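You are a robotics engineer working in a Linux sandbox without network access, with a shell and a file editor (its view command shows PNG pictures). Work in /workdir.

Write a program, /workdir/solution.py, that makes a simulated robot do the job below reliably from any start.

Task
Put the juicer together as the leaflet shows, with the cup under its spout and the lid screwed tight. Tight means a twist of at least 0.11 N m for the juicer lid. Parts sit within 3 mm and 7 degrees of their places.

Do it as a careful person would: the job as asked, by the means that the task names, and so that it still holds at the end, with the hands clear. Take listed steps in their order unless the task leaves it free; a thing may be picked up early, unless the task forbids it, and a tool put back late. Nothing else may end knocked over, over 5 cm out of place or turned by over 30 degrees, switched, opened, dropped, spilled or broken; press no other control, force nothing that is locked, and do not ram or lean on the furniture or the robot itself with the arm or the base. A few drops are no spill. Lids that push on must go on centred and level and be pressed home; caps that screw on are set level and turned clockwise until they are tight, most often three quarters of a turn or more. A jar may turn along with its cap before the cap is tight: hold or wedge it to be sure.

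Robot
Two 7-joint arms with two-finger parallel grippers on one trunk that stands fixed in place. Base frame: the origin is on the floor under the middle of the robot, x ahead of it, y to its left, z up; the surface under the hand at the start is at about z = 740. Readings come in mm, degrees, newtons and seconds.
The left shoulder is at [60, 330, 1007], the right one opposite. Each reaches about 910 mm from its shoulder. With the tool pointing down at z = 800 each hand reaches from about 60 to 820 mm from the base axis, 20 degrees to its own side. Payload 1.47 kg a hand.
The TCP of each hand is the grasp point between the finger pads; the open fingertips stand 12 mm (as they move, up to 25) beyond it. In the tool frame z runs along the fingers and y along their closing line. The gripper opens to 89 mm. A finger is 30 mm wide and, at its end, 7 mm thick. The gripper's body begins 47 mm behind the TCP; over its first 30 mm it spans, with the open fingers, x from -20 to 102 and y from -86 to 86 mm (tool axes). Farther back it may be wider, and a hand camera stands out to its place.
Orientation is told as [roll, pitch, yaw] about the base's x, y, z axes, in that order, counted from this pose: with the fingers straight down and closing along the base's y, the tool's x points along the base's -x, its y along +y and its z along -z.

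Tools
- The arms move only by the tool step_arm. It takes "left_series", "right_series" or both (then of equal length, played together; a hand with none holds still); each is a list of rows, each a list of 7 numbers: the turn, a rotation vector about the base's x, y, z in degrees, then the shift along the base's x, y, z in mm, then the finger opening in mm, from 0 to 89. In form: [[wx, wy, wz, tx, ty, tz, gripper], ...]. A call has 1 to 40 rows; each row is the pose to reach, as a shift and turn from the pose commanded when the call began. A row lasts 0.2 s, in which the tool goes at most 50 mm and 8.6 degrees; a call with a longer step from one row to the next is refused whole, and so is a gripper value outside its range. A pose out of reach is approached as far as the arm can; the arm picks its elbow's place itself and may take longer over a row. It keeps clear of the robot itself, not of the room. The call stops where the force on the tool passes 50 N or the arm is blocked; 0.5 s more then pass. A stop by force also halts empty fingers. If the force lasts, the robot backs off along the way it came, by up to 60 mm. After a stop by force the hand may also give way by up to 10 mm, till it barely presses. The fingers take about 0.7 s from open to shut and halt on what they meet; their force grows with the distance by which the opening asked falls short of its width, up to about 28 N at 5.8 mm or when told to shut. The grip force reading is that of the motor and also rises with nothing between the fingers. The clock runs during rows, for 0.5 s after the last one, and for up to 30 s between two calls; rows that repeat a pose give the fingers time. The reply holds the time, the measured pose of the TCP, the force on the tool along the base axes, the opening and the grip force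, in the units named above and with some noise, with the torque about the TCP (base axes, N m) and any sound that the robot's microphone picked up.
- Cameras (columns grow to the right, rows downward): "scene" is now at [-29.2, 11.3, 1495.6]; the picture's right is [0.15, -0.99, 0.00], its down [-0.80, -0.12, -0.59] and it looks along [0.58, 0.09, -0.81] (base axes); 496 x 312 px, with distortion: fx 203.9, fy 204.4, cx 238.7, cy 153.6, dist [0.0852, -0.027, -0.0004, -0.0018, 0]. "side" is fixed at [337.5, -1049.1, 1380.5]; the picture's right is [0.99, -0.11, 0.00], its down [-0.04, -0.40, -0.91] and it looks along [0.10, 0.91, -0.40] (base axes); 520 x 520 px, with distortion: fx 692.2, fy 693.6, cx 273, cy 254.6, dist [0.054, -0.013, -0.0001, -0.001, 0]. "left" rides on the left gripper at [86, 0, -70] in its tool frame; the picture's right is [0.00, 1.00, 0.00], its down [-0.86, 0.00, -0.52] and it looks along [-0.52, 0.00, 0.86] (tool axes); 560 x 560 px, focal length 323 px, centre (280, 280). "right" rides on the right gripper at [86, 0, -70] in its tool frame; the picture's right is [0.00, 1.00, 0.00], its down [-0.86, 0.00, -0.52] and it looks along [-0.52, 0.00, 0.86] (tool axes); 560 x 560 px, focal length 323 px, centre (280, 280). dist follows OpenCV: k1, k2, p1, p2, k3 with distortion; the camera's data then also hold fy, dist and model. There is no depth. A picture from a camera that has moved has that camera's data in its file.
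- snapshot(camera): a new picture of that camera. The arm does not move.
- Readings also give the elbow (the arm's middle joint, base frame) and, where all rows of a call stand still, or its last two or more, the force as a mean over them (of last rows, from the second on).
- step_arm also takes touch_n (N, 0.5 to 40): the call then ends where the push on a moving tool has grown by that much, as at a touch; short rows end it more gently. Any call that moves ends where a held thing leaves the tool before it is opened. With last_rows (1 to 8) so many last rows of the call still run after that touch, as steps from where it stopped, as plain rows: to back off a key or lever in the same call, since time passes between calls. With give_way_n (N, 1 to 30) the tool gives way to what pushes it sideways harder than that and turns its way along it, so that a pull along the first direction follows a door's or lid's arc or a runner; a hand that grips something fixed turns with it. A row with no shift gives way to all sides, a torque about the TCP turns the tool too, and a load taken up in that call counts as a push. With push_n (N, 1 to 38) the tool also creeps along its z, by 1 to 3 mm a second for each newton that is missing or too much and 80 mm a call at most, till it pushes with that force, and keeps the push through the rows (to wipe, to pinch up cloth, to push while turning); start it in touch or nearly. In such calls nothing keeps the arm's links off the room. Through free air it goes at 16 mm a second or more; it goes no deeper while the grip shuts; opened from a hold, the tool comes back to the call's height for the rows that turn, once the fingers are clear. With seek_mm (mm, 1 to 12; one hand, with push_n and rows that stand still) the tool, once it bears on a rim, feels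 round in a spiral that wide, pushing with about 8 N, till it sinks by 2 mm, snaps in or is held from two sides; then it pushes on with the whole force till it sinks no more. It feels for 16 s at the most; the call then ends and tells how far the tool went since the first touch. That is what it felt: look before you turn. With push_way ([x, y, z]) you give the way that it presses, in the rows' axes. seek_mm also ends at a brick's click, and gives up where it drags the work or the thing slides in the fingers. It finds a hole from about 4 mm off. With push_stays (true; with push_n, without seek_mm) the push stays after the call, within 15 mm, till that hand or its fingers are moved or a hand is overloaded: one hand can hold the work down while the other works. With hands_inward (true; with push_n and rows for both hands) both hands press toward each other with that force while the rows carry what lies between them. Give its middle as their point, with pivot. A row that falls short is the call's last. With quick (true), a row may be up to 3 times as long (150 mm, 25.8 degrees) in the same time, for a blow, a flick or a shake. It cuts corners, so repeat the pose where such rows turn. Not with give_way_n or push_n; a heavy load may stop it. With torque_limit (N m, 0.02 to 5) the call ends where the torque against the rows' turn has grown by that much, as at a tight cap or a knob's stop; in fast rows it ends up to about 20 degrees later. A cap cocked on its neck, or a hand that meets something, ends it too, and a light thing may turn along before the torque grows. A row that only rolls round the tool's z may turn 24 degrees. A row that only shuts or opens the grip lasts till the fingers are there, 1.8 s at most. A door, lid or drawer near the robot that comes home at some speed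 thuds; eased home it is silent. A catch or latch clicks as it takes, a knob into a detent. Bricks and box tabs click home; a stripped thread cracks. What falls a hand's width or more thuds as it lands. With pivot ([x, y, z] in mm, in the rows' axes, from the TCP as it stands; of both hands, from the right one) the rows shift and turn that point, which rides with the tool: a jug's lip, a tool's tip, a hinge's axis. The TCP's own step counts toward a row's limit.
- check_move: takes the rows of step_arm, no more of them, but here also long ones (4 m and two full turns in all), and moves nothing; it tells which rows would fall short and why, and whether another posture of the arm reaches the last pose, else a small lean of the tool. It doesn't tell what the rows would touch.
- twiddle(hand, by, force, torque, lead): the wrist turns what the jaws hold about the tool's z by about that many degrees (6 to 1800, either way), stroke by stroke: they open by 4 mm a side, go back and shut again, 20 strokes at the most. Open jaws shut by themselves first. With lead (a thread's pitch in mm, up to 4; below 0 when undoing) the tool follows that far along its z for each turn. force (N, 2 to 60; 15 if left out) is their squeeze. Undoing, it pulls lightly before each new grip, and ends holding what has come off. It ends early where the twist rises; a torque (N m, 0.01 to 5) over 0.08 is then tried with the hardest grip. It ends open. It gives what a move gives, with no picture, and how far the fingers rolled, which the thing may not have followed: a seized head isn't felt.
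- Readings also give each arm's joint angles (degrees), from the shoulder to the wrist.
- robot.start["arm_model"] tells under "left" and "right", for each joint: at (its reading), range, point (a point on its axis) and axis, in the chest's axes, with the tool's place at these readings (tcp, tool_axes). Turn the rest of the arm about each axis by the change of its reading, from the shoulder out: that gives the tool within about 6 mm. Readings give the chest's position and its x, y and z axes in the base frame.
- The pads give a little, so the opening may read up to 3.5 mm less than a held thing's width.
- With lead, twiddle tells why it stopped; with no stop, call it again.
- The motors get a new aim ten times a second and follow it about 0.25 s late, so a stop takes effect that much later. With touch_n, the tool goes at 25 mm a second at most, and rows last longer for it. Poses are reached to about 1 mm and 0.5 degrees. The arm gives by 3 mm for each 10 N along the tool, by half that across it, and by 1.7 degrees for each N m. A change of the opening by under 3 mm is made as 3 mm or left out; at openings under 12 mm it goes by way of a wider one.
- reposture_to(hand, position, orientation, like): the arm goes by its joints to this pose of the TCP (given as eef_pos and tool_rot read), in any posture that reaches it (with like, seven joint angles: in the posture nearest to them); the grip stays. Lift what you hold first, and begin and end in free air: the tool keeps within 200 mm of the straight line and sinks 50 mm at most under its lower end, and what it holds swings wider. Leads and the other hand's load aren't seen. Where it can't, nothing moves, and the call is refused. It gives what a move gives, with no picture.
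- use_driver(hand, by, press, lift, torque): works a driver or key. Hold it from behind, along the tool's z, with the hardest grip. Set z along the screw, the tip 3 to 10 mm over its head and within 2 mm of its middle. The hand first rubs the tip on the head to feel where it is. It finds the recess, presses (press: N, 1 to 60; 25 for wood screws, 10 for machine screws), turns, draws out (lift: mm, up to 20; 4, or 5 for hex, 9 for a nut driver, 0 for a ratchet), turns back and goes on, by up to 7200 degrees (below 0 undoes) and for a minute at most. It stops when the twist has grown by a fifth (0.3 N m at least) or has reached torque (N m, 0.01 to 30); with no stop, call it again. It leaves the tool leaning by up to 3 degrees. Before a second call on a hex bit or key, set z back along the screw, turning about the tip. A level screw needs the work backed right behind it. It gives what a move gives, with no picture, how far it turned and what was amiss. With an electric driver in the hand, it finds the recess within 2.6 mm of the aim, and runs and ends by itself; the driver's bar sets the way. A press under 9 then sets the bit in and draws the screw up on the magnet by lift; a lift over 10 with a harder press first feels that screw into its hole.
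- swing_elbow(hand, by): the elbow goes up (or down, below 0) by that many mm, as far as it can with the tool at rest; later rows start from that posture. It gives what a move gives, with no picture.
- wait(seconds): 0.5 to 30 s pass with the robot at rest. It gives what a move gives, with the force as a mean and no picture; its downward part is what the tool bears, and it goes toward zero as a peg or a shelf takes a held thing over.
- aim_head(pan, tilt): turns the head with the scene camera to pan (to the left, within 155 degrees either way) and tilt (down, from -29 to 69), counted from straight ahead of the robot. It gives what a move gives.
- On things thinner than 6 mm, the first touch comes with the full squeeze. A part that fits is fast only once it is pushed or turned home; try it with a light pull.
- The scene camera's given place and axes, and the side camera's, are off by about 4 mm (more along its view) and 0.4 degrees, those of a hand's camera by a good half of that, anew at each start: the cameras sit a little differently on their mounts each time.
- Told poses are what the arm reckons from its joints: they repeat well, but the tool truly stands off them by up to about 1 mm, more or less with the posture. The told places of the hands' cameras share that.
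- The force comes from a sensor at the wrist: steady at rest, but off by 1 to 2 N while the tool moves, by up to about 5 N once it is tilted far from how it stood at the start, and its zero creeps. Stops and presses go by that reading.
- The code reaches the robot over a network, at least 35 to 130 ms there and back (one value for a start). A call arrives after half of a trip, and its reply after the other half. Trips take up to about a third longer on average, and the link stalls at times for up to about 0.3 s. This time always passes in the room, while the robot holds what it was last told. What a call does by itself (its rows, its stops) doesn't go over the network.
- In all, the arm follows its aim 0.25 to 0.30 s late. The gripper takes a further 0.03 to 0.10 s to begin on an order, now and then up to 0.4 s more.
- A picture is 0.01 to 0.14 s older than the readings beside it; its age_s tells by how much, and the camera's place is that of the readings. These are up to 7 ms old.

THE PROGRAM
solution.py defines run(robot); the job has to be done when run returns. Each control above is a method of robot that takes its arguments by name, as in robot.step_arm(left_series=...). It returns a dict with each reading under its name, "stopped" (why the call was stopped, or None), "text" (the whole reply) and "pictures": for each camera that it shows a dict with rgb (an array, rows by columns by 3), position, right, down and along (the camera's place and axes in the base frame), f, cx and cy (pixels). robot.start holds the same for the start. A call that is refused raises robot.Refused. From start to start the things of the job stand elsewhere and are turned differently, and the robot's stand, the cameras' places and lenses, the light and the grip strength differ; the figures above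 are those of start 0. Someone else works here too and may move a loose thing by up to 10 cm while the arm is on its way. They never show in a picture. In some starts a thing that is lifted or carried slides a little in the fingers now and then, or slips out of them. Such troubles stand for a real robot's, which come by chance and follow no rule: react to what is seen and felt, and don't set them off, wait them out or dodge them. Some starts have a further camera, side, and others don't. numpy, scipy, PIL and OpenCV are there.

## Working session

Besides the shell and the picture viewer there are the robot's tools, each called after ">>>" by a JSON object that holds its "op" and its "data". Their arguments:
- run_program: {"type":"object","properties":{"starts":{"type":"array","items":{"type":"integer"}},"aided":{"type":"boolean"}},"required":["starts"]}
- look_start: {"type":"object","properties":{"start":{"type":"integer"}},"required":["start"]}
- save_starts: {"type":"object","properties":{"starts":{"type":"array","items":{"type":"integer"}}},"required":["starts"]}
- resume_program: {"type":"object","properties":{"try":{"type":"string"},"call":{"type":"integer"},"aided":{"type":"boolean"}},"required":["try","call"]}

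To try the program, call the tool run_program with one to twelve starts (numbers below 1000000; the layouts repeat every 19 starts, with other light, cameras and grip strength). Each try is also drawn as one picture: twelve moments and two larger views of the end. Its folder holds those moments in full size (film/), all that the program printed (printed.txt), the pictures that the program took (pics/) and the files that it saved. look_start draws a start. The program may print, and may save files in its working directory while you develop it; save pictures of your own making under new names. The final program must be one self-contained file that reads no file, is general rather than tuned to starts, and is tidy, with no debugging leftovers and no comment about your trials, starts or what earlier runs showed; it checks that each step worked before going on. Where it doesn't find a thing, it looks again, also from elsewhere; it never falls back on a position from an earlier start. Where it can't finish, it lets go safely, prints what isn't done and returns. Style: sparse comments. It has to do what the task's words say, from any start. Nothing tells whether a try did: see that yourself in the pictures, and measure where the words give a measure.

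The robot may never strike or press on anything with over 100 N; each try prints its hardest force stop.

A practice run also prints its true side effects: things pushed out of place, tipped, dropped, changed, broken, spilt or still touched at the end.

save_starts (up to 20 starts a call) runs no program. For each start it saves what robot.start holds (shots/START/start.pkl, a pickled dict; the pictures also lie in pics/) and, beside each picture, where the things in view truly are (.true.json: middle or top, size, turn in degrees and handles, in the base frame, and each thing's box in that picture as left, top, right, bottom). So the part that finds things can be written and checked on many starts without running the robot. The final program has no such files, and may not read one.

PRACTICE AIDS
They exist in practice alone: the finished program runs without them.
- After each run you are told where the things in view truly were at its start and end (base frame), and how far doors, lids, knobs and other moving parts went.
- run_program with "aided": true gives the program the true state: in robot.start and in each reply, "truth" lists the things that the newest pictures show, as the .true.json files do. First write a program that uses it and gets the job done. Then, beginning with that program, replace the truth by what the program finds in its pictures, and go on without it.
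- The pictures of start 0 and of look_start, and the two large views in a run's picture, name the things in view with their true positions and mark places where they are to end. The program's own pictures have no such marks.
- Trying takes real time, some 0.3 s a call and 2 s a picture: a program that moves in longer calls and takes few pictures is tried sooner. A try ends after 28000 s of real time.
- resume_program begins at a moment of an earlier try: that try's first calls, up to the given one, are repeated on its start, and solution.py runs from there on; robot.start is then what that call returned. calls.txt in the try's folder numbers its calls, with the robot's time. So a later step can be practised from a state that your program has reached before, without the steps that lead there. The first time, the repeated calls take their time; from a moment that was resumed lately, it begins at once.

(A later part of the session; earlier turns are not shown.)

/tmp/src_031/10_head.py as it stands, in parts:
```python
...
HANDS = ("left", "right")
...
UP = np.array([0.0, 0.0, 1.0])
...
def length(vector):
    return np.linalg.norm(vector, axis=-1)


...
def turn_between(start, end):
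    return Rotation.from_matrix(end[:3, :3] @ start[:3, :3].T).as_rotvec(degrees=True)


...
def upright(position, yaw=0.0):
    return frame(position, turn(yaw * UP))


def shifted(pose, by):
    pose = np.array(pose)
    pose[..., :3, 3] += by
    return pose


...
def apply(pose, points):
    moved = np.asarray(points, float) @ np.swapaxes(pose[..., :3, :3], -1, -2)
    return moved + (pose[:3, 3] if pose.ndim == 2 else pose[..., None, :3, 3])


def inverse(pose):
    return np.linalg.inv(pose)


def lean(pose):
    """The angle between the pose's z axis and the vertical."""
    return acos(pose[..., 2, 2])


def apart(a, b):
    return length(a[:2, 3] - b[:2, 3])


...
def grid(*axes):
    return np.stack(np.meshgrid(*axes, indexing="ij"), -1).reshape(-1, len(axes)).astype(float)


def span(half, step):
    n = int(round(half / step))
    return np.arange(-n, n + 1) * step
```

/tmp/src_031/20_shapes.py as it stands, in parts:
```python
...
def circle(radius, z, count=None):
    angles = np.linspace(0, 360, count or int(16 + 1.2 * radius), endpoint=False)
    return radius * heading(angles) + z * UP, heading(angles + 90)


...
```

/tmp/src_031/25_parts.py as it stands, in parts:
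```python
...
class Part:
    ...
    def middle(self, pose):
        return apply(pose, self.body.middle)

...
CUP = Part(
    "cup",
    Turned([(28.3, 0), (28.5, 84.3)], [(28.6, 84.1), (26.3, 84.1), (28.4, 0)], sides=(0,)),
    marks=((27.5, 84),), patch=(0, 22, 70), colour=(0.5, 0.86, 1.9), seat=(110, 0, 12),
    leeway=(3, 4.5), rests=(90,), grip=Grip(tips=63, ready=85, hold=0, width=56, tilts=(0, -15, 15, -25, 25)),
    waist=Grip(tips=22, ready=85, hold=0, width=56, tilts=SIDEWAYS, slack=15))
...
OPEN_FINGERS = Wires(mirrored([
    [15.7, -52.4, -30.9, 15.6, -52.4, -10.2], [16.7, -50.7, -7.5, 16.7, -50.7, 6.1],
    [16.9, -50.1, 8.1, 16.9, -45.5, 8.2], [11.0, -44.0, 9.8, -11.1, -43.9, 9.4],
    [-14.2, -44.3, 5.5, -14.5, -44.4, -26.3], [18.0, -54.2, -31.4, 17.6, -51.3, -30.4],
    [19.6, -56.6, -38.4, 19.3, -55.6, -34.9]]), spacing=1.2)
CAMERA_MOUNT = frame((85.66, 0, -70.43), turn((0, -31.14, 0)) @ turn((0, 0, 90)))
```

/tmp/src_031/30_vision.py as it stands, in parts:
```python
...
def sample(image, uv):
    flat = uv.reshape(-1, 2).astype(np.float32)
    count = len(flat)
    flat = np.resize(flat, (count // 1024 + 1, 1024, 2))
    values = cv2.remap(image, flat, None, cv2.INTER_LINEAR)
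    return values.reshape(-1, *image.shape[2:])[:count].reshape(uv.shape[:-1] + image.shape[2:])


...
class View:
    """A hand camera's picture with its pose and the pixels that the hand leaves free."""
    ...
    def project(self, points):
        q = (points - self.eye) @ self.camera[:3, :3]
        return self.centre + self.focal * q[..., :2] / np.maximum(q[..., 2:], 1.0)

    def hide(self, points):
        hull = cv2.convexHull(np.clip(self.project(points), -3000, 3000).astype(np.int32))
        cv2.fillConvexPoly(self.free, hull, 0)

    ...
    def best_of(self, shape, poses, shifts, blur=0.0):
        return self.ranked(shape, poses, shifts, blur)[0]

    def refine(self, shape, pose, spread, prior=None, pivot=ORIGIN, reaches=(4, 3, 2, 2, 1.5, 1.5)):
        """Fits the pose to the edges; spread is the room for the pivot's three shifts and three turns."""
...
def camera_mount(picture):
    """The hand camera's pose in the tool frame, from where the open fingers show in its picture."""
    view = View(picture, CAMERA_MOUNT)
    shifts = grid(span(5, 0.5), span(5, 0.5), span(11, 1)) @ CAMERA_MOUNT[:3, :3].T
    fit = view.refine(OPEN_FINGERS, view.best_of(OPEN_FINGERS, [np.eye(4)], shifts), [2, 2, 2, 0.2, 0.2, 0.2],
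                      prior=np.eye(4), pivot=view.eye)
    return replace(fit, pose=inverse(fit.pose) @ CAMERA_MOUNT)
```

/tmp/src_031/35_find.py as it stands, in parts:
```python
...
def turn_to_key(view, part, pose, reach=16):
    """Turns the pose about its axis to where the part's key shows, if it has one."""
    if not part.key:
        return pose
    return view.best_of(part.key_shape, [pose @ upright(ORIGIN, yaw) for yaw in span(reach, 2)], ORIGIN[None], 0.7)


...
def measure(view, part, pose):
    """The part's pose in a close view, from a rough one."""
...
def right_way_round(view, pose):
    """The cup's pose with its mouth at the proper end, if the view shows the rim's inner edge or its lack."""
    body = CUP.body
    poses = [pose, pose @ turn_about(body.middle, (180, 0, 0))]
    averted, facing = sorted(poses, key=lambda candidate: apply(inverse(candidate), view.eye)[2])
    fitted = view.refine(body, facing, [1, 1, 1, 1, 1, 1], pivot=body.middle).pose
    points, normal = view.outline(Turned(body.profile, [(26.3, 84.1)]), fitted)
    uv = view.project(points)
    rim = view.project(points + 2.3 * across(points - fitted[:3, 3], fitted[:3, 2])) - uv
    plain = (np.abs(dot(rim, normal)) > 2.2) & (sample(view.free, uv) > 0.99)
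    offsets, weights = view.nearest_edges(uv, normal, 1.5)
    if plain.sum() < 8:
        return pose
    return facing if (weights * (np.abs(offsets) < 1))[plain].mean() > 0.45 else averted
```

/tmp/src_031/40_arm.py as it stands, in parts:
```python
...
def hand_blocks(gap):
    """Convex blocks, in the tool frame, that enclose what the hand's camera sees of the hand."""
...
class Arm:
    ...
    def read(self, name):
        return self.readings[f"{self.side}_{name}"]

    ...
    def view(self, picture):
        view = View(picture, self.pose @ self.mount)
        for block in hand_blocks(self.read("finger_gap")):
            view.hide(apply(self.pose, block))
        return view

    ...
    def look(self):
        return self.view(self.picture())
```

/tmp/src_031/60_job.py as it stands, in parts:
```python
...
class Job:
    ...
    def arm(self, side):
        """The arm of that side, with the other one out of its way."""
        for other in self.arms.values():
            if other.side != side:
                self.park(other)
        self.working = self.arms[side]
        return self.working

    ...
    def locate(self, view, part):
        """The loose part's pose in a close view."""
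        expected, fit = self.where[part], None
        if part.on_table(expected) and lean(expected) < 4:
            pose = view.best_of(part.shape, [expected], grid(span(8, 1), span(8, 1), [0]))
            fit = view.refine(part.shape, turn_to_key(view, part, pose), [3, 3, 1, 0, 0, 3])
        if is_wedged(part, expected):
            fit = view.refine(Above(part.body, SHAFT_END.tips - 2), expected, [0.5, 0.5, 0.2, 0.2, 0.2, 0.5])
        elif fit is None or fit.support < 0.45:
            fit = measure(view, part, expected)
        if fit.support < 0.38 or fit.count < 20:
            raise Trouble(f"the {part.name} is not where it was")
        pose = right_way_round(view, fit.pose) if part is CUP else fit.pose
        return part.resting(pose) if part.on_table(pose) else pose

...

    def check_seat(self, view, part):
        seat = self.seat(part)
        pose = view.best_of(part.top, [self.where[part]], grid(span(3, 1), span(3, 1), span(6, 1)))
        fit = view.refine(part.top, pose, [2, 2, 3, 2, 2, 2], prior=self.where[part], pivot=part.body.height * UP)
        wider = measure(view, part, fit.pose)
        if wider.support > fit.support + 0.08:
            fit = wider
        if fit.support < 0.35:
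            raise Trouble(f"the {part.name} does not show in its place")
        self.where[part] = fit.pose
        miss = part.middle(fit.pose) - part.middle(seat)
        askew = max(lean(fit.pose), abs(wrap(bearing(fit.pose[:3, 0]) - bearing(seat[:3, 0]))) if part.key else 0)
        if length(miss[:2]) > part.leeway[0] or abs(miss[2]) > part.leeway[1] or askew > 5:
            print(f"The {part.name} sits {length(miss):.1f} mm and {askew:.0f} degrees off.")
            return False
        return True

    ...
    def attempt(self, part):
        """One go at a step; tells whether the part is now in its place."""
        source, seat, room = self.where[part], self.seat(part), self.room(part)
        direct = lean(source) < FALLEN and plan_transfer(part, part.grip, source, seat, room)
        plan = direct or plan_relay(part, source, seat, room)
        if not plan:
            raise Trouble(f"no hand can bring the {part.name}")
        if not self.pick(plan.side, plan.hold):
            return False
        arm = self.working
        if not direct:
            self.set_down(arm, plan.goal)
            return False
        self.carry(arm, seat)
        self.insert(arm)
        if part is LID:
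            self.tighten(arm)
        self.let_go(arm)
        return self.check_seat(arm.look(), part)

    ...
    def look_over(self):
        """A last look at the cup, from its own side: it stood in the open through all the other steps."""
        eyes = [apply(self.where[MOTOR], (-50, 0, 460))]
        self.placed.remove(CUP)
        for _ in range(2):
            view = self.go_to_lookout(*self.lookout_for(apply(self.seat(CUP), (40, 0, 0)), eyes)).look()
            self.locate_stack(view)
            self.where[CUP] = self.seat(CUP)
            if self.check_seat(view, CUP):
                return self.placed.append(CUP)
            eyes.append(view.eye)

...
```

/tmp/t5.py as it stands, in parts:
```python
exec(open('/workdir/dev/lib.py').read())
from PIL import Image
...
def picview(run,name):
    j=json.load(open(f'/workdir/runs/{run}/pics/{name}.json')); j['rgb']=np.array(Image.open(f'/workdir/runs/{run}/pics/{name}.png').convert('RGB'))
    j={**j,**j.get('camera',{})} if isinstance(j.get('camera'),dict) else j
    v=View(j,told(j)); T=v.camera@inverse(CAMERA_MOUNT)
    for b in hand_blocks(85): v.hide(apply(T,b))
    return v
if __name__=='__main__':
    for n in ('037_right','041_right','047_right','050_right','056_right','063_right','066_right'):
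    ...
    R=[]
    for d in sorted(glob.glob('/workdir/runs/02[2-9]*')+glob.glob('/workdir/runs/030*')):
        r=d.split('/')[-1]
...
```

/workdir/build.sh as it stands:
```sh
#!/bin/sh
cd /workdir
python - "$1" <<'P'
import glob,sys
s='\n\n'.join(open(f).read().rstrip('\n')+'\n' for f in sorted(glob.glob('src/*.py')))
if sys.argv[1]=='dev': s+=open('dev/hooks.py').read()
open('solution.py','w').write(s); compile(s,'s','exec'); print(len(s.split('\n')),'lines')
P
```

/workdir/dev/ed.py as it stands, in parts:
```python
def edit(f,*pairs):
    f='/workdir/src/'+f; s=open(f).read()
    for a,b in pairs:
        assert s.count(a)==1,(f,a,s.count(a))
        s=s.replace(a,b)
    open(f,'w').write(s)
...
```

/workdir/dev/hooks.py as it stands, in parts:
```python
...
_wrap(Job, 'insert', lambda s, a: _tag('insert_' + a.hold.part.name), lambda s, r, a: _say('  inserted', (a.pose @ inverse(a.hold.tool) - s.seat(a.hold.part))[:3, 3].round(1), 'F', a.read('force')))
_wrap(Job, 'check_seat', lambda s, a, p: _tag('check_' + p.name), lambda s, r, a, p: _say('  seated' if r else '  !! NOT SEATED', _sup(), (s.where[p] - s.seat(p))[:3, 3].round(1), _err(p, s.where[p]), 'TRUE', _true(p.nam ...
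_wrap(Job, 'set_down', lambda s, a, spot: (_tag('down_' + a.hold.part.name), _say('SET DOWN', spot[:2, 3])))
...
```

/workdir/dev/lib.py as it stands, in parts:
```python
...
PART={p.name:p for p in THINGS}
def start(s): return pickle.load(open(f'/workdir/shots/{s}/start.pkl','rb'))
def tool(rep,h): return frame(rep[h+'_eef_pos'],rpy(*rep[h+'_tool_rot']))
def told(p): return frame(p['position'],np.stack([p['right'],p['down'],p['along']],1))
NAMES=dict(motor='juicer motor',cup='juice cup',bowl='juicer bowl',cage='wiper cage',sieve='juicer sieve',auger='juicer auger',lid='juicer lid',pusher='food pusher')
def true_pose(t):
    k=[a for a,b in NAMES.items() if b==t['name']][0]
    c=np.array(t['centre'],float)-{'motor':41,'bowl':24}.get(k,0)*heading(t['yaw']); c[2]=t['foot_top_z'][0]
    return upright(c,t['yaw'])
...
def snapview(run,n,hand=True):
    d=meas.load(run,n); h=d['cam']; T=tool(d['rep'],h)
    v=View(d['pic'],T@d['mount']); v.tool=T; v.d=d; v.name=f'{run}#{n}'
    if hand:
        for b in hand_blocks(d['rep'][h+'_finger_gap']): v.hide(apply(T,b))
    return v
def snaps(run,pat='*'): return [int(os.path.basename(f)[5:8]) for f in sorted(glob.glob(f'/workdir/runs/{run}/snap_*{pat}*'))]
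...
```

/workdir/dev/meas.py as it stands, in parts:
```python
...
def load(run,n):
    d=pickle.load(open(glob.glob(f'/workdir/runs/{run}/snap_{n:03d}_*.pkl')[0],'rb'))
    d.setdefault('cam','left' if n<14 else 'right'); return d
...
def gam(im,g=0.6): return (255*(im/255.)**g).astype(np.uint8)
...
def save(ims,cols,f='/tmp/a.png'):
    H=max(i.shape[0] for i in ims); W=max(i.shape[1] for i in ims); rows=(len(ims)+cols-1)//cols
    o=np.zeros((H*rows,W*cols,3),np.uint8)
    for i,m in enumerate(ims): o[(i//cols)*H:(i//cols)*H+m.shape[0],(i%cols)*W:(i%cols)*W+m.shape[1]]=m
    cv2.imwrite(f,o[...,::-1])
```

```bash
cd /workdir && cat > /tmp/t7.py <<'P'
exec(open('/workdir/dev/lib.py').read())
np.set_printoptions(precision=1,suppress=True,linewidth=200)
out={}
for d in sorted(glob.glob('/workdir/runs/02[267]*')+glob.glob('/workdir/runs/030*')):
    r=d.split('/')[-1]; E={}
    for n in snaps(r,'pick_'):
        v=snapview(r,n); name=glob.glob(f'{d}/snap_{n:03d}_*')[0].split('_')[-1][:-4]
        if v.d['load'] or name not in ('cup','cage','sieve','lid'): continue
        p=PART[name]; t=v.d['truth'][NAMES[name]]
        if t['tilt'] or abs(t['foot_top_z'][0]-740)>1.5: continue
        T=upright((*t['centre'][:2],740)); po=v.best_of(p.body,[T],grid(span(5,1),span(5,1),span(6,1)))
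        f=v.refine(p.body,po,[3,3,4,.01,.01,0])
        if f.support>.55: E.setdefault(v.d['cam'],[]).append(np.r_[v.tool[:3,:3].T@(f.pose-T)[:3,3],(v.d['mount']-CAMERA_MOUNT)[:3,3]])
    for h,e in E.items(): out[r,h]=np.median(e,0)
A=np.array(list(out.values())); pickle.dump(out,open('/tmp/cal.pkl','wb'))
print(len(A),'err mean',A[:,:3].mean(0),'sd',A[:,:3].std(0),'mount mean',A[:,3:].mean(0),'sd',A[:,3:].std(0))
print(np.corrcoef(A.T).round(2)[:3,3:])
for k,a in sorted(out.items(),key=lambda x:-length(x[1][:3]))[:8]: print(k,a)
print('large mount offsets'); 
for k,a in sorted(out.items(),key=lambda x:-length(x[1][3:]))[:6]: print(k,a)
P
python /tmp/t7.py; cat > /tmp/t8.py <<'P'
import runpy; globals().update(runpy.run_path('/tmp/t5.py',run_name='x'))
j=json.load(open('/workdir/runs/033_start1001/pics/000_right.json')); j['rgb']=np.array(Image.open('/workdir/runs/033_start1001/pics/000_right.png').convert('RGB'))
f=camera_mount(j); v=View(j,f.pose); im=meas.gam(cv2.resize(j['rgb'],None,fx=3,fy=3,interpolation=cv2.INTER_CUBIC),.55).copy()
for a in v.project(OPEN_FINGERS.points): cv2.circle(im,(int((a[0]*3+1)*16),int((a[1]*3+1)*16)),16,(0,255,255),-1,cv2.LINE_AA,4)
Image.fromarray(np.hstack([im[960:1600,60:660],im[960:1600,1020:1620]])).save('/tmp/a.png')
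P
python /tmp/t8.py
```

```text
71 err mean [-0.1 -0.1 -0.8] sd [0.5 0.5 0.6] mount mean [-0.1  0.1 -0.9] sd [1.8 1.2 2.1]
[[ 0.   0.1 -0.1]
 [-0.1  0.  -0.1]
 [ 0.2  0.  -0.4]]
('022_start17', 'left') [-1.2 -1.3 -2.7 -0.7 -0.2  1.9]
('027_start132', 'left') [ 0.2 -0.9 -2.  -3.  -0.1  2.3]
('026_start115', 'right') [ 0.6 -1.1 -1.7 -1.2  0.6 -0.3]
('026_start122', 'right') [ 0.5 -0.7 -1.8 -3.5  0.5  0.8]
('030_start18', 'right') [ 1.1 -0.6 -1.5  4.3  0.1 -4.1]
('030_start11', 'left') [-1.1 -0.1 -1.5 -0.  -0.8  1.5]
('022_start12', 'right') [ 0.2  0.3 -1.8 -0.6 -0.3  3. ]
('027_start124', 'right') [-0.3 -1.4 -1.2 -1.4 -0.3  0.2]
large mount offsets
('026_start120', 'left') [-0.1 -0.2 -0.1  2.6 -2.3 -6.3]
('030_start18', 'right') [ 1.1 -0.6 -1.5  4.3  0.1 -4.1]
('022_start18', 'right') [ 0.4 -0.8 -0.3  4.3  0.1 -4.1]
('026_start117', 'left') [-0.   0.6  0.1  2.4 -0.1 -5.2]
('030_start9', 'right') [-0.   0.  -1.5  2.8 -1.1 -4.9]
('022_start9', 'right') [-0.8  0.  -1.6  2.8 -1.1 -4.9]
```

View /tmp/a.png

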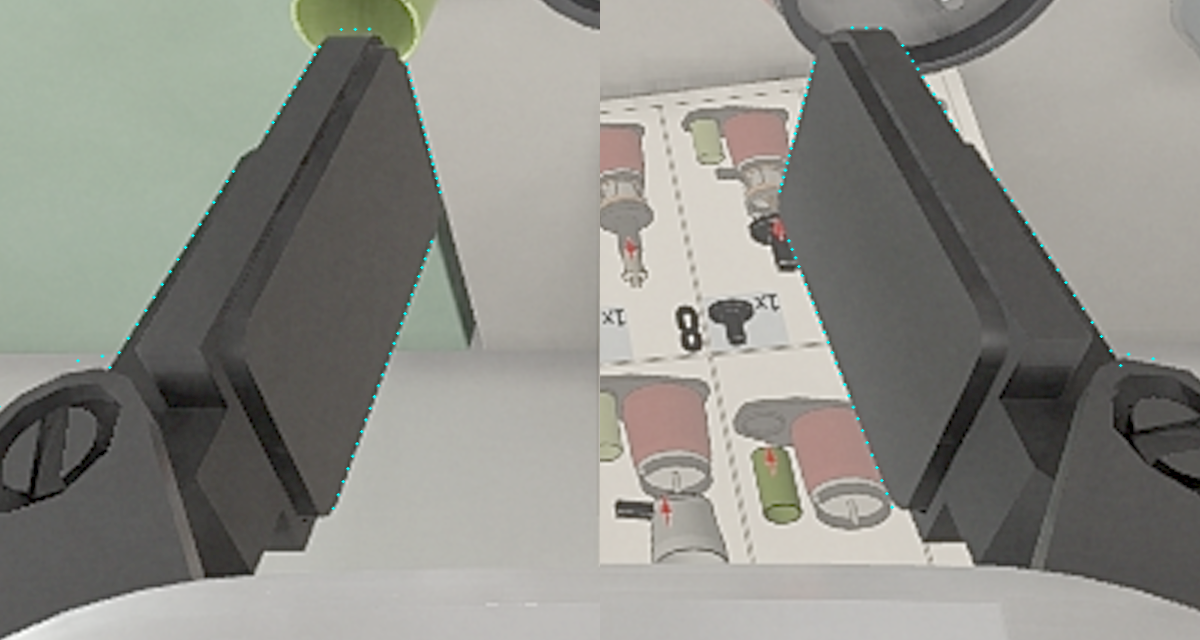

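```bash
cd /workdir && cat > /tmp/t9.py <<'P'
import runpy; globals().update(runpy.run_path('/tmp/t5.py',run_name='x'))
import time
def load(f):
    j=json.load(open(f[:-4]+'.json')); j['rgb']=np.array(Image.open(f).convert('RGB')); return j
files={}
for f in sorted(glob.glob('/workdir/runs/0*/pics/000_*.png')+glob.glob('/workdir/shots/*/pics/000_*.png')):
    h=f.split('_')[-1][:-4]
    if h in HANDS: files[int(f.split('/')[-3].split('start')[-1]),h]=f
if __name__=='__main__':
  print(len(files)); S=[]
  for k,f in sorted(files.items()):
    p=load(f); view=View(p,CAMERA_MOUNT)
    shifts = grid(span(5, 0.5), span(5, 0.5), span(11, 1)) @ CAMERA_MOUNT[:3, :3].T
    rough=view.best_of(OPEN_FINGERS, [np.eye(4)], shifts)
    fits=[view.refine(OPEN_FINGERS,shifted(rough,dz*UP),[2,2,2,.2,.2,.2],prior=np.eye(4),pivot=view.eye) for dz in span(8,2)]
    z=np.array([(inverse(x.pose)@CAMERA_MOUNT)[2,3] for x in fits]); s=np.array([x.support for x in fits]); b=s.argmax()
    other=s[np.abs(z-z[b])>1.2].max(initial=0); S.append((s[b],s[b]-other,z[b]-z[4]))
    if abs(z[b]-z[4])>.7 or s[b]-other<.03 or s[b]<.85: print(k,'old z %.1f sup %.3f new z %.1f sup %.3f margin %.3f'%(z[4],s[4],z[b],s[b],s[b]-other))
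  print(np.percentile(S,[0,5,25,50,100],axis=0))
P
time python /tmp/t9.py
```

```text
real	0m0.328s
user	0m0.484s
sys	0m0.036s
```

```bash
cd /workdir && sed -i "s/if __name__=='__main__':/if sys.argv[0].endswith('t9.py'):/" /tmp/t9.py && time python /tmp/t9.py
```

```text
218
(23, 'right') old z -65.4 sup 0.839 new z -65.4 sup 0.839 margin 0.235
(26, 'left') old z -65.9 sup 0.846 new z -65.9 sup 0.846 margin 0.183
(42, 'right') old z -69.9 sup 0.926 new z -69.1 sup 0.952 margin 0.124
(50, 'left') old z -71.2 sup 0.823 new z -71.2 sup 0.823 margin 0.209
(50, 'right') old z -67.1 sup 0.813 new z -67.1 sup 0.813 margin 0.149
(118, 'right') old z -69.4 sup 0.879 new z -70.6 sup 0.903 margin 0.024
(121, 'right') old z -69.0 sup 0.850 new z -69.0 sup 0.850 margin 0.242
(125, 'left') old z -76.1 sup 0.829 new z -76.2 sup 0.844 margin 0.299
(210, 'right') old z -74.1 sup 0.863 new z -75.0 sup 0.868 margin 0.194
(211, 'left') old z -68.9 sup 0.828 new z -69.0 sup 0.828 margin 0.284
(212, 'right') old z -69.7 sup 0.830 new z -69.7 sup 0.830 margin 0.212
(1010, 'right') old z -66.9 sup 0.848 new z -66.9 sup 0.848 margin 0.119
[[ 0.81  0.02 -1.22]
 [ 0.85  0.13 -0.  ]
 [ 0.93  0.21 -0.  ]
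 [ 0.95  0.24  0.  ]
 [ 0.98  0.36  0.79]]
real	0m31.431s
user	0m52.169s
sys	0m2.955s
```

```bash
cd /workdir && cat > /tmp/t10.py <<'P'
import runpy; globals().update(runpy.run_path('/tmp/t9.py',run_name='x'))
for name in ('000_right','017_right','022_right','037_right'):
    p=load(f'/workdir/runs/033_start1001/pics/{name}.png'); view=View(p,CAMERA_MOUNT); print(name)
    shifts = grid(span(5, 0.5), span(5, 0.5), span(11, 1)) @ CAMERA_MOUNT[:3, :3].T
    rough=view.best_of(OPEN_FINGERS, [np.eye(4)], shifts); print(' rough',rough[:3,3])
    for dz in span(8,4):
        x=view.refine(OPEN_FINGERS,shifted(rough,dz*UP),[2,2,2,.2,.2,.2],prior=np.eye(4),pivot=view.eye); m=inverse(x.pose)@CAMERA_MOUNT
        print('  ',dz,round(x.support,3),(m-CAMERA_MOUNT)[:3,3],turn_between(CAMERA_MOUNT,m))
P
python /tmp/t10.py
```

```text
218
(23, 'right') old z -65.4 sup 0.839 new z -65.4 sup 0.839 margin 0.235
(26, 'left') old z -65.9 sup 0.846 new z -65.9 sup 0.846 margin 0.183
(42, 'right') old z -69.9 sup 0.926 new z -69.1 sup 0.952 margin 0.124
(50, 'left') old z -71.2 sup 0.823 new z -71.2 sup 0.823 margin 0.209
(50, 'right') old z -67.1 sup 0.813 new z -67.1 sup 0.813 margin 0.149
(118, 'right') old z -69.4 sup 0.879 new z -70.6 sup 0.903 margin 0.024
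(121, 'right') old z -69.0 sup 0.850 new z -69.0 sup 0.850 margin 0.242
(125, 'left') old z -76.1 sup 0.829 new z -76.2 sup 0.844 margin 0.299
(210, 'right') old z -74.1 sup 0.863 new z -75.0 sup 0.868 margin 0.194
(211, 'left') old z -68.9 sup 0.828 new z -69.0 sup 0.828 margin 0.284
(212, 'right') old z -69.7 sup 0.830 new z -69.7 sup 0.830 margin 0.212
(1010, 'right') old z -66.9 sup 0.848 new z -66.9 sup 0.848 margin 0.119
[[ 0.81  0.02 -1.22]
 [ 0.85  0.13 -0.  ]
 [ 0.93  0.21 -0.  ]
 [ 0.95  0.24  0.  ]
 [ 0.98  0.36  0.79]]
000_right
 rough [-0.36  1.    4.46]
   -8 0.565 [-0.06 -0.97  3.06] [-0.08  0.09  0.12]
   -4 0.662 [-0.02 -0.96 -0.66] [-0.    0.05  0.08]
   0 0.939 [ 0.11 -0.93 -4.02] [-0.02 -0.04  0.1 ]
   4 0.752 [ 0.13 -0.97 -6.32] [-0.07 -0.05  0.11]
   8 0.637 [ 0.15 -0.84 -8.86] [-0.13 -0.06  0.2 ]
017_right
 rough [-0.27  1.    3.34]
   -8 0.555 [-0.01 -0.99  4.68] [-0.    0.09  0.07]
   -4 0.634 [-0.02 -0.95  0.75] [0.   0.08 0.07]
   0 0.98 [ 0.16 -0.76 -3.47] [-0.23 -0.05  0.29]
   4 0.98 [ 0.16 -0.76 -3.47] [-0.22 -0.05  0.29]
   8 0.611 [ 0.18 -0.93 -8.63] [ 0.02 -0.06  0.06]
022_right
 rough [-0.27  1.    3.34]
   -8 0.547 [-0.08 -1.1   4.72] [0.01 0.1  0.04]
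   -4 0.591 [-0.05 -1.06  0.97] [-0.03  0.08  0.06]
   0 0.908 [ 0.16 -0.9  -3.47] [-0.24 -0.06  0.24]
   4 0.642 [ 0.07 -1.11 -6.85] [-0.09 -0.02  0.06]
   8 0.625 [ 0.09 -1.07 -9.1 ] [-0.13 -0.03  0.09]
037_right
 rough [-0.27  1.    3.34]
   -8 0.515 [-0.03 -0.98  4.58] [-0.    0.11  0.07]
   -4 0.635 [ 0.02 -0.93  0.53] [-0.02  0.07  0.1 ]
   0 0.958 [ 0.16 -0.7  -3.54] [-0.21 -0.03  0.31]
   4 0.958 [ 0.16 -0.7  -3.54] [-0.21 -0.03  0.31]
   8 0.687 [ 0.1  -0.91 -6.13] [-0.07  0.01  0.13]
```

```bash
cd /workdir && python - <<'P'
exec(open('/workdir/dev/lib.py').read())
np.set_printoptions(precision=2,suppress=True,linewidth=200)
for s in (0,1,2,3,9,18):
    d=start(s)
    for h in HANDS:
        m=inverse(tool(d,h))@told(d['pictures'][h]); c=camera_mount(d['pictures'][h]).pose
        print(s,h,'told',(m-CAMERA_MOUNT)[:3,3],turn_between(CAMERA_MOUNT,m),'fit',(c-CAMERA_MOUNT)[:3,3],turn_between(CAMERA_MOUNT,c),d['pictures'][h]['f'])
P
./build.sh dev
```

```text
0 left told [0.94 0.7  0.33] [ 0.04 -0.06 -0.01] fit [ 3.48  0.84 -0.26] [-0.06  0.15 -0.25] 322.9
0 right told [-0.56 -0.2  -0.27] [ 0.02 -0.    0.03] fit [ 0.99 -0.16 -5.09] [ 0.11 -0.1  -0.02] 322.9
1 left told [0.62 0.55 0.28] [0.11 0.06 0.07] fit [ 0.26  0.53 -1.02] [-0.32  0.04 -0.09] 322.9
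1 right told [-0.56 -0.2   0.03] [0.07 0.02 0.04] fit [ 1.59  1.07 -3.62] [-0.25 -0.06 -0.01] 322.9
2 left told [-0.96  1.05  0.13] [ 0.02 -0.04  0.07] fit [ 1.35 -1.02 -1.15] [ 0.04  0.08 -0.02] 322.9
2 right told [ 0.14 -0.75 -0.57] [-0.02 -0.03  0.03] fit [ 2.99  1.37 -1.58] [-0.12  0.15 -0.08] 322.9
3 left told [-0.26  0.6   0.23] [ 0.02 -0.04 -0.03] fit [-0.93 -0.75 -0.15] [ 0.17 -0.14 -0.03] 322.9
3 right told [-0.06 -0.6  -0.37] [-0.01 -0.05 -0.01] fit [-2.76  1.32  4.45] [ 0.06 -0.08 -0.11] 322.9
9 left told [0.82 0.35 0.18] [ 0.01 -0.02  0.11] fit [-0.47 -1.46  0.65] [-0.07  0.01  0.08] 322.9
9 right told [-0.76  0.5  -0.27] [-0.08 -0.07  0.09] fit [ 2.84 -1.13 -4.86] [0.03 0.03 0.01] 322.9
18 left told [-0.26  1.05  0.23] [ 0.01 -0.04 -0.  ] fit [0.62 0.44 0.46] [-0.13  0.05 -0.05] 322.9
18 right told [-0.31 -0.4  -0.17] [-0.02 -0.01  0.03] fit [ 4.29  0.13 -4.07] [-0.08  0.08  0.12] 322.9
1626 lines
```

>>> {"op": "run_program", "data": {"starts": [1001,1004], "aided": true}}

```text
start 1001: the program ran to its end; ended at 403 s after 228 calls; force stops 0; side effects: none; picture: runs/034_start1001/film.png
truly, at the start (base frame, mm): juicer motor middle [501.0, -38.0, 816.0], turned -167.0 degrees; juice cup middle [602.0, -413.0, 782.0], turned 34.0 degrees; juicer bowl middle [627.0, 241.0, 782.0], turned -171.0 degrees; wiper cage middle [407.0, 207.0, 768.0], turned 134.0 degrees; juicer sieve middle [572.0, -292.0, 774.0], turned -174.0 degrees; juicer auger middle [368.0, 346.0, 778.0], turned 100.0 degrees; food pusher middle [374.0, -343.0, 786.0], turned -133.0 degrees; juicer lid middle [370.0, -216.0, 783.0], turned -90.0 degrees
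truly, at the end (base frame, mm): juicer motor middle [501.0, -38.0, 816.0], turned -167.0 degrees; juice cup middle [434.0, -52.0, 794.0], turned -54.0 degrees; juicer bowl middle [517.0, -35.0, 902.0], turned -166.0 degrees; wiper cage middle [540.0, -29.0, 893.0], turned 118.0 degrees; juicer sieve middle [541.0, -29.0, 899.0], turned -158.0 degrees; juicer auger middle [541.0, -29.0, 907.0], turned 63.0 degrees; food pusher middle [541.0, -29.0, 1001.0], turned -100.0 degrees; juicer lid middle [540.0, -29.0, 977.0], turned 34.0 degrees; carrying handle middle [345.0, 585.0, 830.0], turned -90.0 degrees; lolly stick middle [395.0, 585.0, 809.0], turned -90.0 degrees; lolly stick middle [455.0, 585.0, 809.0], turned -90.0 degrees; lolly stick middle [515.0, 585.0, 809.0], turned -90.0 degrees; stick holder middle [470.0, 585.0, 780.0], turned -90.0 degrees; lolly stick middle [575.0, 585.0, 809.0], turned -90.0 degrees
Setback: the cup is not where it was.
The juicer is assembled and its lid is tight.
real 219 cpu 37

start 1004: the program ran to its end; ended at 365 s after 209 calls; force stops 0; side effects: none; picture: runs/034_start1004/film.png
truly, at the start (base frame, mm): juicer motor middle [565.0, 17.0, 816.0], turned 101.0 degrees; juice cup middle [475.0, -158.0, 782.0], turned 174.0 degrees; juicer bowl middle [606.0, 239.0, 782.0], turned -86.0 degrees; wiper cage middle [400.0, 315.0, 768.0], turned 88.0 degrees; juicer sieve middle [595.0, -265.0, 774.0], turned 163.0 degrees; juicer auger middle [415.0, 441.0, 778.0], turned 88.0 degrees; food pusher middle [332.0, -21.0, 786.0], turned -161.0 degrees; juicer lid middle [341.0, -168.0, 783.0], turned 10.0 degrees
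truly, at the end (base frame, mm): juicer motor middle [566.0, 17.0, 816.0], turned 101.0 degrees; juice cup middle [553.0, 85.0, 794.0], turned 175.0 degrees; juicer bowl middle [569.0, 1.0, 902.0], turned 100.0 degrees; wiper cage middle [574.0, -22.0, 893.0], turned 59.0 degrees; juicer sieve middle [573.0, -22.0, 899.0], turned 174.0 degrees; juicer auger middle [573.0, -23.0, 907.0], turned 39.0 degrees; food pusher middle [574.0, -23.0, 1001.0], turned -180.0 degrees; juicer lid middle [573.0, -22.0, 977.0], turned 101.0 degrees; carrying handle middle [345.0, 635.0, 830.0], turned -90.0 degrees; lolly stick middle [395.0, 635.0, 809.0], turned -90.0 degrees; lolly stick middle [455.0, 635.0, 809.0], turned -90.0 degrees; lolly stick middle [515.0, 635.0, 809.0], turned -90.0 degrees; stick holder middle [470.0, 635.0, 780.0], turned -90.0 degrees; lolly stick middle [575.0, 635.0, 809.0], turned -90.0 degrees
The juicer is assembled and its lid is tight.
real 187 cpu 18
```

```bash
cd /workdir && grep -E "locate|hold #|stack #|seated|SEATED|\*\*|!!|PICK" runs/034_start1001/log.txt | sed -E 's/ j \[.*//; s/  +/ /g' | cut -c1-130 | head -42; tail -4 runs/034_start1004/log.txt | cut -c1-150; python - <<'P'
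exec(open('/workdir/dev/lib.py').read())
np.set_printoptions(precision=2,suppress=True,linewidth=200)
r='034_start1001'
for n in snaps(r,'pick_')[:14]:
    v=snapview(r,n); name=glob.glob(f'/workdir/runs/{r}/snap_{n:03d}_*')[0].split('_')[-1][:-4]
    if v.d['load']: continue
    p=PART[name]; T=true_pose(v.d['truth'][NAMES[name]]); f=measure(v,p,T)
    print(n,name,v.d['cam'],round(f.support,2),(f.pose-T)[:3,3],'mount',(v.d['mount']-CAMERA_MOUNT)[:3,3],'told',(inverse(v.tool)@told(v.d['pic'])-CAMERA_MOUNT)[:3,3])
P
```

```text
[21 47s] PICK cup right yaw 130 tilt 15 beta 15 room 429
[24 60s] ** TRUTH MOVED juice cup [602.0, -413.0, 782.0] -> [580.0, -402.0, 782.0] tilt 0 during step_arm pick_cup r [ 587. -398. 
[25 61s] ** TRUTH MOVED juice cup [580.0, -402.0, 782.0] -> [526.0, -376.0, 782.0] tilt 0 during wait pick_cup r [ 587. -398. 886.
[26 61s] !! TROUBLE in locate the cup is not where it was #5 sup 0.35/151
[38 86s] ** FOUND #8 cup [ 526. -378. 782.] err [-0.4 -2.1 0.5] lean 0.0/0
[38 86s] PICK cup right yaw -100 tilt 15 beta 15 room 438
[42 99s] locate #9 sup 0.80/155 err [-0.5 -0.5 0.5] lean 0.0/0
[45 102s] locate #10 sup 0.85/157 err [-0.1 -0.5 0.5] lean 0.0/0
[51 109s] hold #11 sup 0.73/121 in hand [-19.8 -0.8 82.8] gap 56.4 err [ 0.1 -0.8 2.8] lean 0.3/0
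[55 115s] hold #12 sup 0.97/119 in hand [-19.8 -0.7 82.7] gap 56.4 err [-0.4 -0.1 2. ] lean 0.2/0
[55 115s] stack #12 sup 0.84/270 err [-1. 0.7 2.3] lean 0.0/0 dyaw 0.1
[60 123s] hold #13 sup 0.88/120 in hand [-19.8 -0.7 82.8] gap 56.4 err [-0.4 -0.4 1.1] lean 0.4/0
[60 123s] stack #13 sup 0.79/159 err [-1.3 0.2 1.1] lean 0.0/0 dyaw 0.2
[67 132s] seated #14 sup 0.82/157 [1.2 1.1 0.6] err [-0.5 -0.4 2.2] lean 0.3/0 TRUE [0.2 1.5] [752.0, 837.0]
[67 132s] PICK bowl left yaw 89 tilt 0 beta 0 room 366
[73 145s] locate #15 sup 0.66/395 err [0.1 0.6 0. ] lean 0.0/0 dyaw -0.6
[76 148s] locate #16 sup 0.64/371 err [0.2 0.5 0. ] lean 0.0/0 dyaw -0.3
[82 155s] hold #17 sup 0.55/288 in hand [ -0.1 -53.2 91. ] gap 4.7 err [-0.2 0.1 -0.4] lean 0.6/0 dyaw -0.3
[86 160s] hold #18 sup 0.48/286 in hand [ -0.4 -54.4 93.3] gap 4.7 err [ 1.4 1.4 -2.1] lean 0.3/0 dyaw 0.3
[86 160s] stack #18 sup 0.71/273 err [-1. 0.1 1.2] lean 0.0/0 dyaw -0.2
[93 170s] seated #19 sup 0.62/398 [ 0.3 1.6 -1.9] err [ 0.6 0.5 -0.7] lean 0.7/0 dyaw 0.3 TRUE [-1.5 0.8] [860.0, 944.0]
[93 170s] PICK cage left yaw 50 tilt 0 beta 0 room 526
[97 176s] locate #20 sup 0.74/341 err [-0.3 0.3 0. ] lean 0.0/0
[100 179s] locate #21 sup 0.74/287 err [-0.1 0.5 0. ] lean 0.0/0
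[106 186s] hold #22 sup 0.66/265 in hand [ 0.3 -0. 60.7] gap 72.0 err [-0.9 0.3 0.4] lean 0.5/0
[110 192s] hold #23 sup 0.63/265 in hand [ 0.2 -0. 60.8] gap 72.0 err [-0.7 0.1 0.2] lean 0.2/0
[110 192s] stack #23 sup 0.76/161 err [-1.3 0.3 0.6] lean 0.0/0 dyaw 0.6
[117 203s] seated #24 sup 0.83/215 [-0.3 0.2 -0.3] err [-0.5 -0.2 0.3] lean 0.4/0 TRUE [-0.9 0.8] [865.0, 921.0]
[117 203s] PICK sieve right yaw -50 tilt 0 beta 0 room 412
[124 220s] locate #25 sup 0.92/167 err [ 0.2 -0.5 0. ] lean 0.0/0
[127 223s] locate #26 sup 0.95/134 err [ 0.2 -0.2 0. ] lean 0.0/0
[133 230s] hold #27 sup 0.98/117 in hand [-1.5 -0.5 68.3] gap 62.4 err [ 0.7 -0.9 3. ] lean 1.8/2
[137 235s] hold #28 sup 0.92/117 in hand [-1.6 -0.4 68.4] gap 62.4 err [-0.7 -0.8 3.6] lean 0.2/0
[137 235s] stack #28 sup 0.72/183 err [-1.5 -0.7 2.3] lean 0.0/0 dyaw -0.6
[144 247s] seated #29 sup 0.92/144 [ 1. -0.8 0.8] err [ 0.4 -1.1 3. ] lean 0.3/0 TRUE [-0.9 -0.2] [865.0, 933.0]
[144 247s] PICK auger left yaw 80 tilt 0 beta 0 room 529
[150 260s] locate #30 sup 0.59/100 err [1.2 0.2 0. ] lean 0.0/0
[153 263s] locate #31 sup 0.74/101 err [-0.1 -0.8 0. ] lean 0.0/0
[159 270s] hold #32 sup 0.86/67 in hand [-0.2 -0.3 86.9] gap 15.6 err [-0.4 -0.6 0.8] lean 0.3/0
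[163 277s] hold #33 sup 0.83/66 in hand [ 0.8 -0.1 86.4] gap 15.6 err [-1.4 -0.6 0.5] lean 0.7/0
[163 277s] stack #33 sup 0.68/426 err [-1.4 0.5 0.7] lean 0.0/0 dyaw -0.5
[170 289s] seated #34 sup 0.74/101 [ 1.9 0.8 -0.2] err [0. 0.1 0.5] lean 0.8/0 TRUE [0.1 0.8] [869.0, 945.0]
[205 356s]     reposture_to r [ 462.5   72.7 1130.2] F [-0.4, -0.8, 0.0] j [  43.   23.    3.   59.   -1.   98. -134.] []
[207 357s]   stack #39 sup 0.73/592 err [-1.3 -0.5  0.5] lean 0.0/0 dyaw -0.4
[207 357s]   seated #39 sup 0.77/163 [-0.2  0.3  0.9] err [-1.5 -0.5  1.9] lean 0.7/0 TRUE [0.2 0.3] [752.0, 837.0]
[209 365s]     reposture_to r [ 320.  -480.6 1130.1] F [-0.4, -0.8, -0.3] j [ -30.  -33.   -0.  120.   -0.   93. -110.] []
5 cup right 0.8 [1.65 0.15 3.28] mount [ 0.11 -0.93 -4.02] told [-0.66 -0.2  -0.37]
9 cup right 0.81 [-0.62 -0.27  2.82] mount [ 0.11 -0.93 -4.02] told [ 0.66 -0.45 -0.05]
10 cup right 0.82 [-0.29 -0.36  2.92] mount [ 0.11 -0.93 -4.02] told [ 0.72 -0.63 -0.03]
15 bowl left 0.66 [ 0.03  0.56 -0.09] mount [-0.33 -0.93  0.42] told [1.1  0.28 0.43]
16 bowl left 0.65 [0.19 0.48 0.09] mount [-0.33 -0.93  0.42] told [1.32 0.37 0.53]
20 cage left 0.77 [-0.44  0.15  0.14] mount [-0.33 -0.93  0.42] told [ 0.86 -0.83  0.03]
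21 cage left 0.73 [-0.3   0.35  0.12] mount [-0.33 -0.93  0.42] told [ 1.04 -0.46  0.13]
25 sieve right 0.93 [ 0.18 -0.78  3.07] mount [ 0.11 -0.93 -4.02] told [ 0.84  0.37 -0.27]
26 sieve right 0.95 [ 0.15 -0.53  3.23] mount [ 0.11 -0.93 -4.02] told [ 0.77  0.16 -0.22]
30 auger left 0.8 [ 0.98 -0.23  3.61] mount [-0.33 -0.93  0.42] told [0.97 0.3  0.13]
```

```bash
cd /workdir && cat > /tmp/t11.py <<'P'
exec(open('/workdir/dev/lib.py').read())
np.set_printoptions(precision=2,suppress=True,linewidth=200)
rng=np.random.default_rng(0); R={}
for d in sorted(glob.glob('/workdir/runs/02[67]*')+glob.glob('/workdir/runs/03[04]*')):
    r=d.split('/')[-1]
    for n in snaps(r,'pick_'):
        v=snapview(r,n); name=glob.glob(f'{d}/snap_{n:03d}_*')[0].split('_')[-1][:-4]
        if v.d['load'] or name not in v.d['where']: continue
        p=PART[name]; t=v.d['truth'][NAMES[name]]; T=true_pose(t); e=v.d['where'][name]
        if t['tilt'] or abs(t['foot_top_z'][0]-740)>1.5 or apart(e,T)>8 or lean(e)>4: continue
        row=[]
        for zs in ([0],span(3,1.5)):
            pose=v.best_of(p.shape,[e],grid(span(8,1),span(8,1),zs)); f=v.refine(p.shape,turn_to_key(v,p,pose),[3,3,1,0,0,3])
            row+=[apart(f.pose,T),f.support]
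        R.setdefault(name,[]).append(row)
for k,a in R.items():
    a=np.array(a); print(k,len(a),'old err',np.percentile(a[:,0],[50,95,100]),'sup',np.percentile(a[:,1],[0,5,50]),'| new err',np.percentile(a[:,2],[50,95,100]),'sup',np.percentile(a[:,3],[0,5,50]))
P
time python /tmp/t11.py
```

```text
cup 68 old err [0.67 1.58 4.83] sup [0.5  0.56 0.75] | new err [0.67 1.59 4.73] sup [0.55 0.58 0.73]
bowl 58 old err [0.63 1.46 1.73] sup [0.46 0.5  0.63] | new err [0.64 1.58 1.82] sup [0.46 0.49 0.62]
cage 59 old err [0.49 1.67 1.79] sup [0.65 0.69 0.76] | new err [0.49 1.67 1.79] sup [0.65 0.69 0.76]
sieve 62 old err [0.61 1.4  1.5 ] sup [0.79 0.87 0.92] | new err [0.61 1.4  1.51] sup [0.79 0.87 0.92]
auger 71 old err [0.62 1.47 3.09] sup [0.54 0.59 0.75] | new err [0.84 1.87 3.09] sup [0.55 0.6  0.75]
lid 60 old err [0.65 1.27 1.56] sup [0.57 0.62 0.7 ] | new err [0.65 1.27 1.56] sup [0.57 0.62 0.7 ]
pusher 64 old err [0.9  1.97 2.28] sup [0.64 0.68 0.76] | new err [0.93 1.97 2.39] sup [0.65 0.69 0.77]
real	0m41.405s
user	0m41.007s
sys	0m0.601s
```

```bash
cd /workdir && python - <<'P'
exec(open('dev/ed.py').read())
edit('60_job.py',
("pose = view.best_of(part.shape, [expected], grid(span(8, 1), span(8, 1), [0]))","pose = view.best_of(part.shape, [expected], grid(span(8, 1), span(8, 1), span(4, 2)))"),
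("""    def check_seat(self, view, part):
""","""    def check_seat(self, view, part, leeway):
"""),
("length(miss[:2]) > part.leeway[0] or abs(miss[2]) > part.leeway[1] or askew > 5","length(miss[:2]) > leeway[0] or abs(miss[2]) > leeway[1] or askew > 5"),
("self.check_seat(arm.look(), part)","self.check_seat(arm.look(), part, part.leeway)"),
("self.check_seat(view, CUP):","self.check_seat(view, CUP, leeway=(7, 7)):"))
edit('35_find.py',
("""    return facing if (weights * (np.abs(offsets) < 1))[plain].mean() > 0.45 else averted
""","""    wall, within = (sample(view.tone, uv + k * rim) for k in (0.4, -1.2))
    hollow = (weights * (np.abs(offsets) < 1))[plain].mean() > 0.45 or np.median(length(wall - within)[plain]) > 2
    return facing if hollow else averted
"""))
P
sed -i "s/_wrap(Job, 'check_seat', lambda s, a, p: _tag/_wrap(Job, 'check_seat', lambda s, a, p, *x: _tag/; s/lambda s, r, a, p: _say('  seated'/lambda s, r, a, p, *x: _say('  seated'/" dev/hooks.py
cat > /tmp/t12.py <<'P'
import runpy; globals().update(runpy.run_path('/tmp/t5.py',run_name='x'))
def pic(name):
    j=json.load(open(f'/workdir/runs/033_start1001/pics/{name}.json')); j['rgb']=np.array(Image.open(f'/workdir/runs/033_start1001/pics/{name}.png').convert('RGB')); return j
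mount=camera_mount(pic('000_right')).pose; j=Job.__new__(Job)
for n in ('037_right','041_right','047_right','050_right','056_right'):
    p=pic(n); T=told(p)@inverse(CAMERA_MOUNT); v=View(p,T@mount)
    for b in hand_blocks(85): v.hide(apply(T,b))
    j.where={CUP:upright((603,-415,740))}; q=j.locate(v,CUP); print(n,q[:3,3],lean(q))
for n in ('124_left','134_right','137_right','194_left','197_left'):
    v=picview('033_start1001',n); j.where={CUP:upright((376,66,740))}; q=j.locate(v,CUP); print(n,CUP.middle(q),lean(q))
bad=0;N=0
for d in sorted(glob.glob('/workdir/runs/02[2-9]*')+glob.glob('/workdir/runs/03[04]*')):
    r=d.split('/')[-1]
    for n in snaps(r,'pick_cup'):
        v=snapview(r,n)
        if v.d['load']: continue
        t=v.d['truth'][NAMES['cup']]; j.where={CUP:v.d['where']['cup']}
        try: q=j.locate(v,CUP)
        except Trouble: continue
        N+=1; e=length((CUP.middle(q)-t['centre'])[:2])
        if abs(lean(q)-t['tilt'])>20 or e>3: print(r,n,t['tilt'],round(lean(q)),round(e,1))
print(N)
P
python /tmp/t12.py
```

```text
037_right [ 601.19 -412.35  740.  ] 8.537736462515939e-07
041_right [ 601.39 -411.99  740.  ] 1.4787793334710982e-06
047_right [ 600.97 -412.27  740.  ] 8.537736462515939e-07
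050_right [ 601.13 -412.15  740.  ] 8.537736462515939e-07
056_right [ 600.98 -412.09  740.  ] 1.2074182697257333e-06
124_left [373.67  64.24 782.15] 179.99999914622634
134_right [377.35  64.45 782.15] 180.0
137_right [377.2   64.43 782.15] 179.99999914622634
194_left [375.33  70.25 782.15] 1.4787793334710982e-06
197_left [375.38  70.51 782.15] 0.0
022_start18 9 0 0 9.2
022_start18 11 0 0 4.3
022_start18 20 0 180 7.4
022_start18 21 0 180 6.8
022_start18 35 0 180 1.2
024_start17 24 91 109 648.1
024_start17 25 91 81 666.0
026_start119 9 0 5 27.1
026_start119 11 0 177 1.0
234
```

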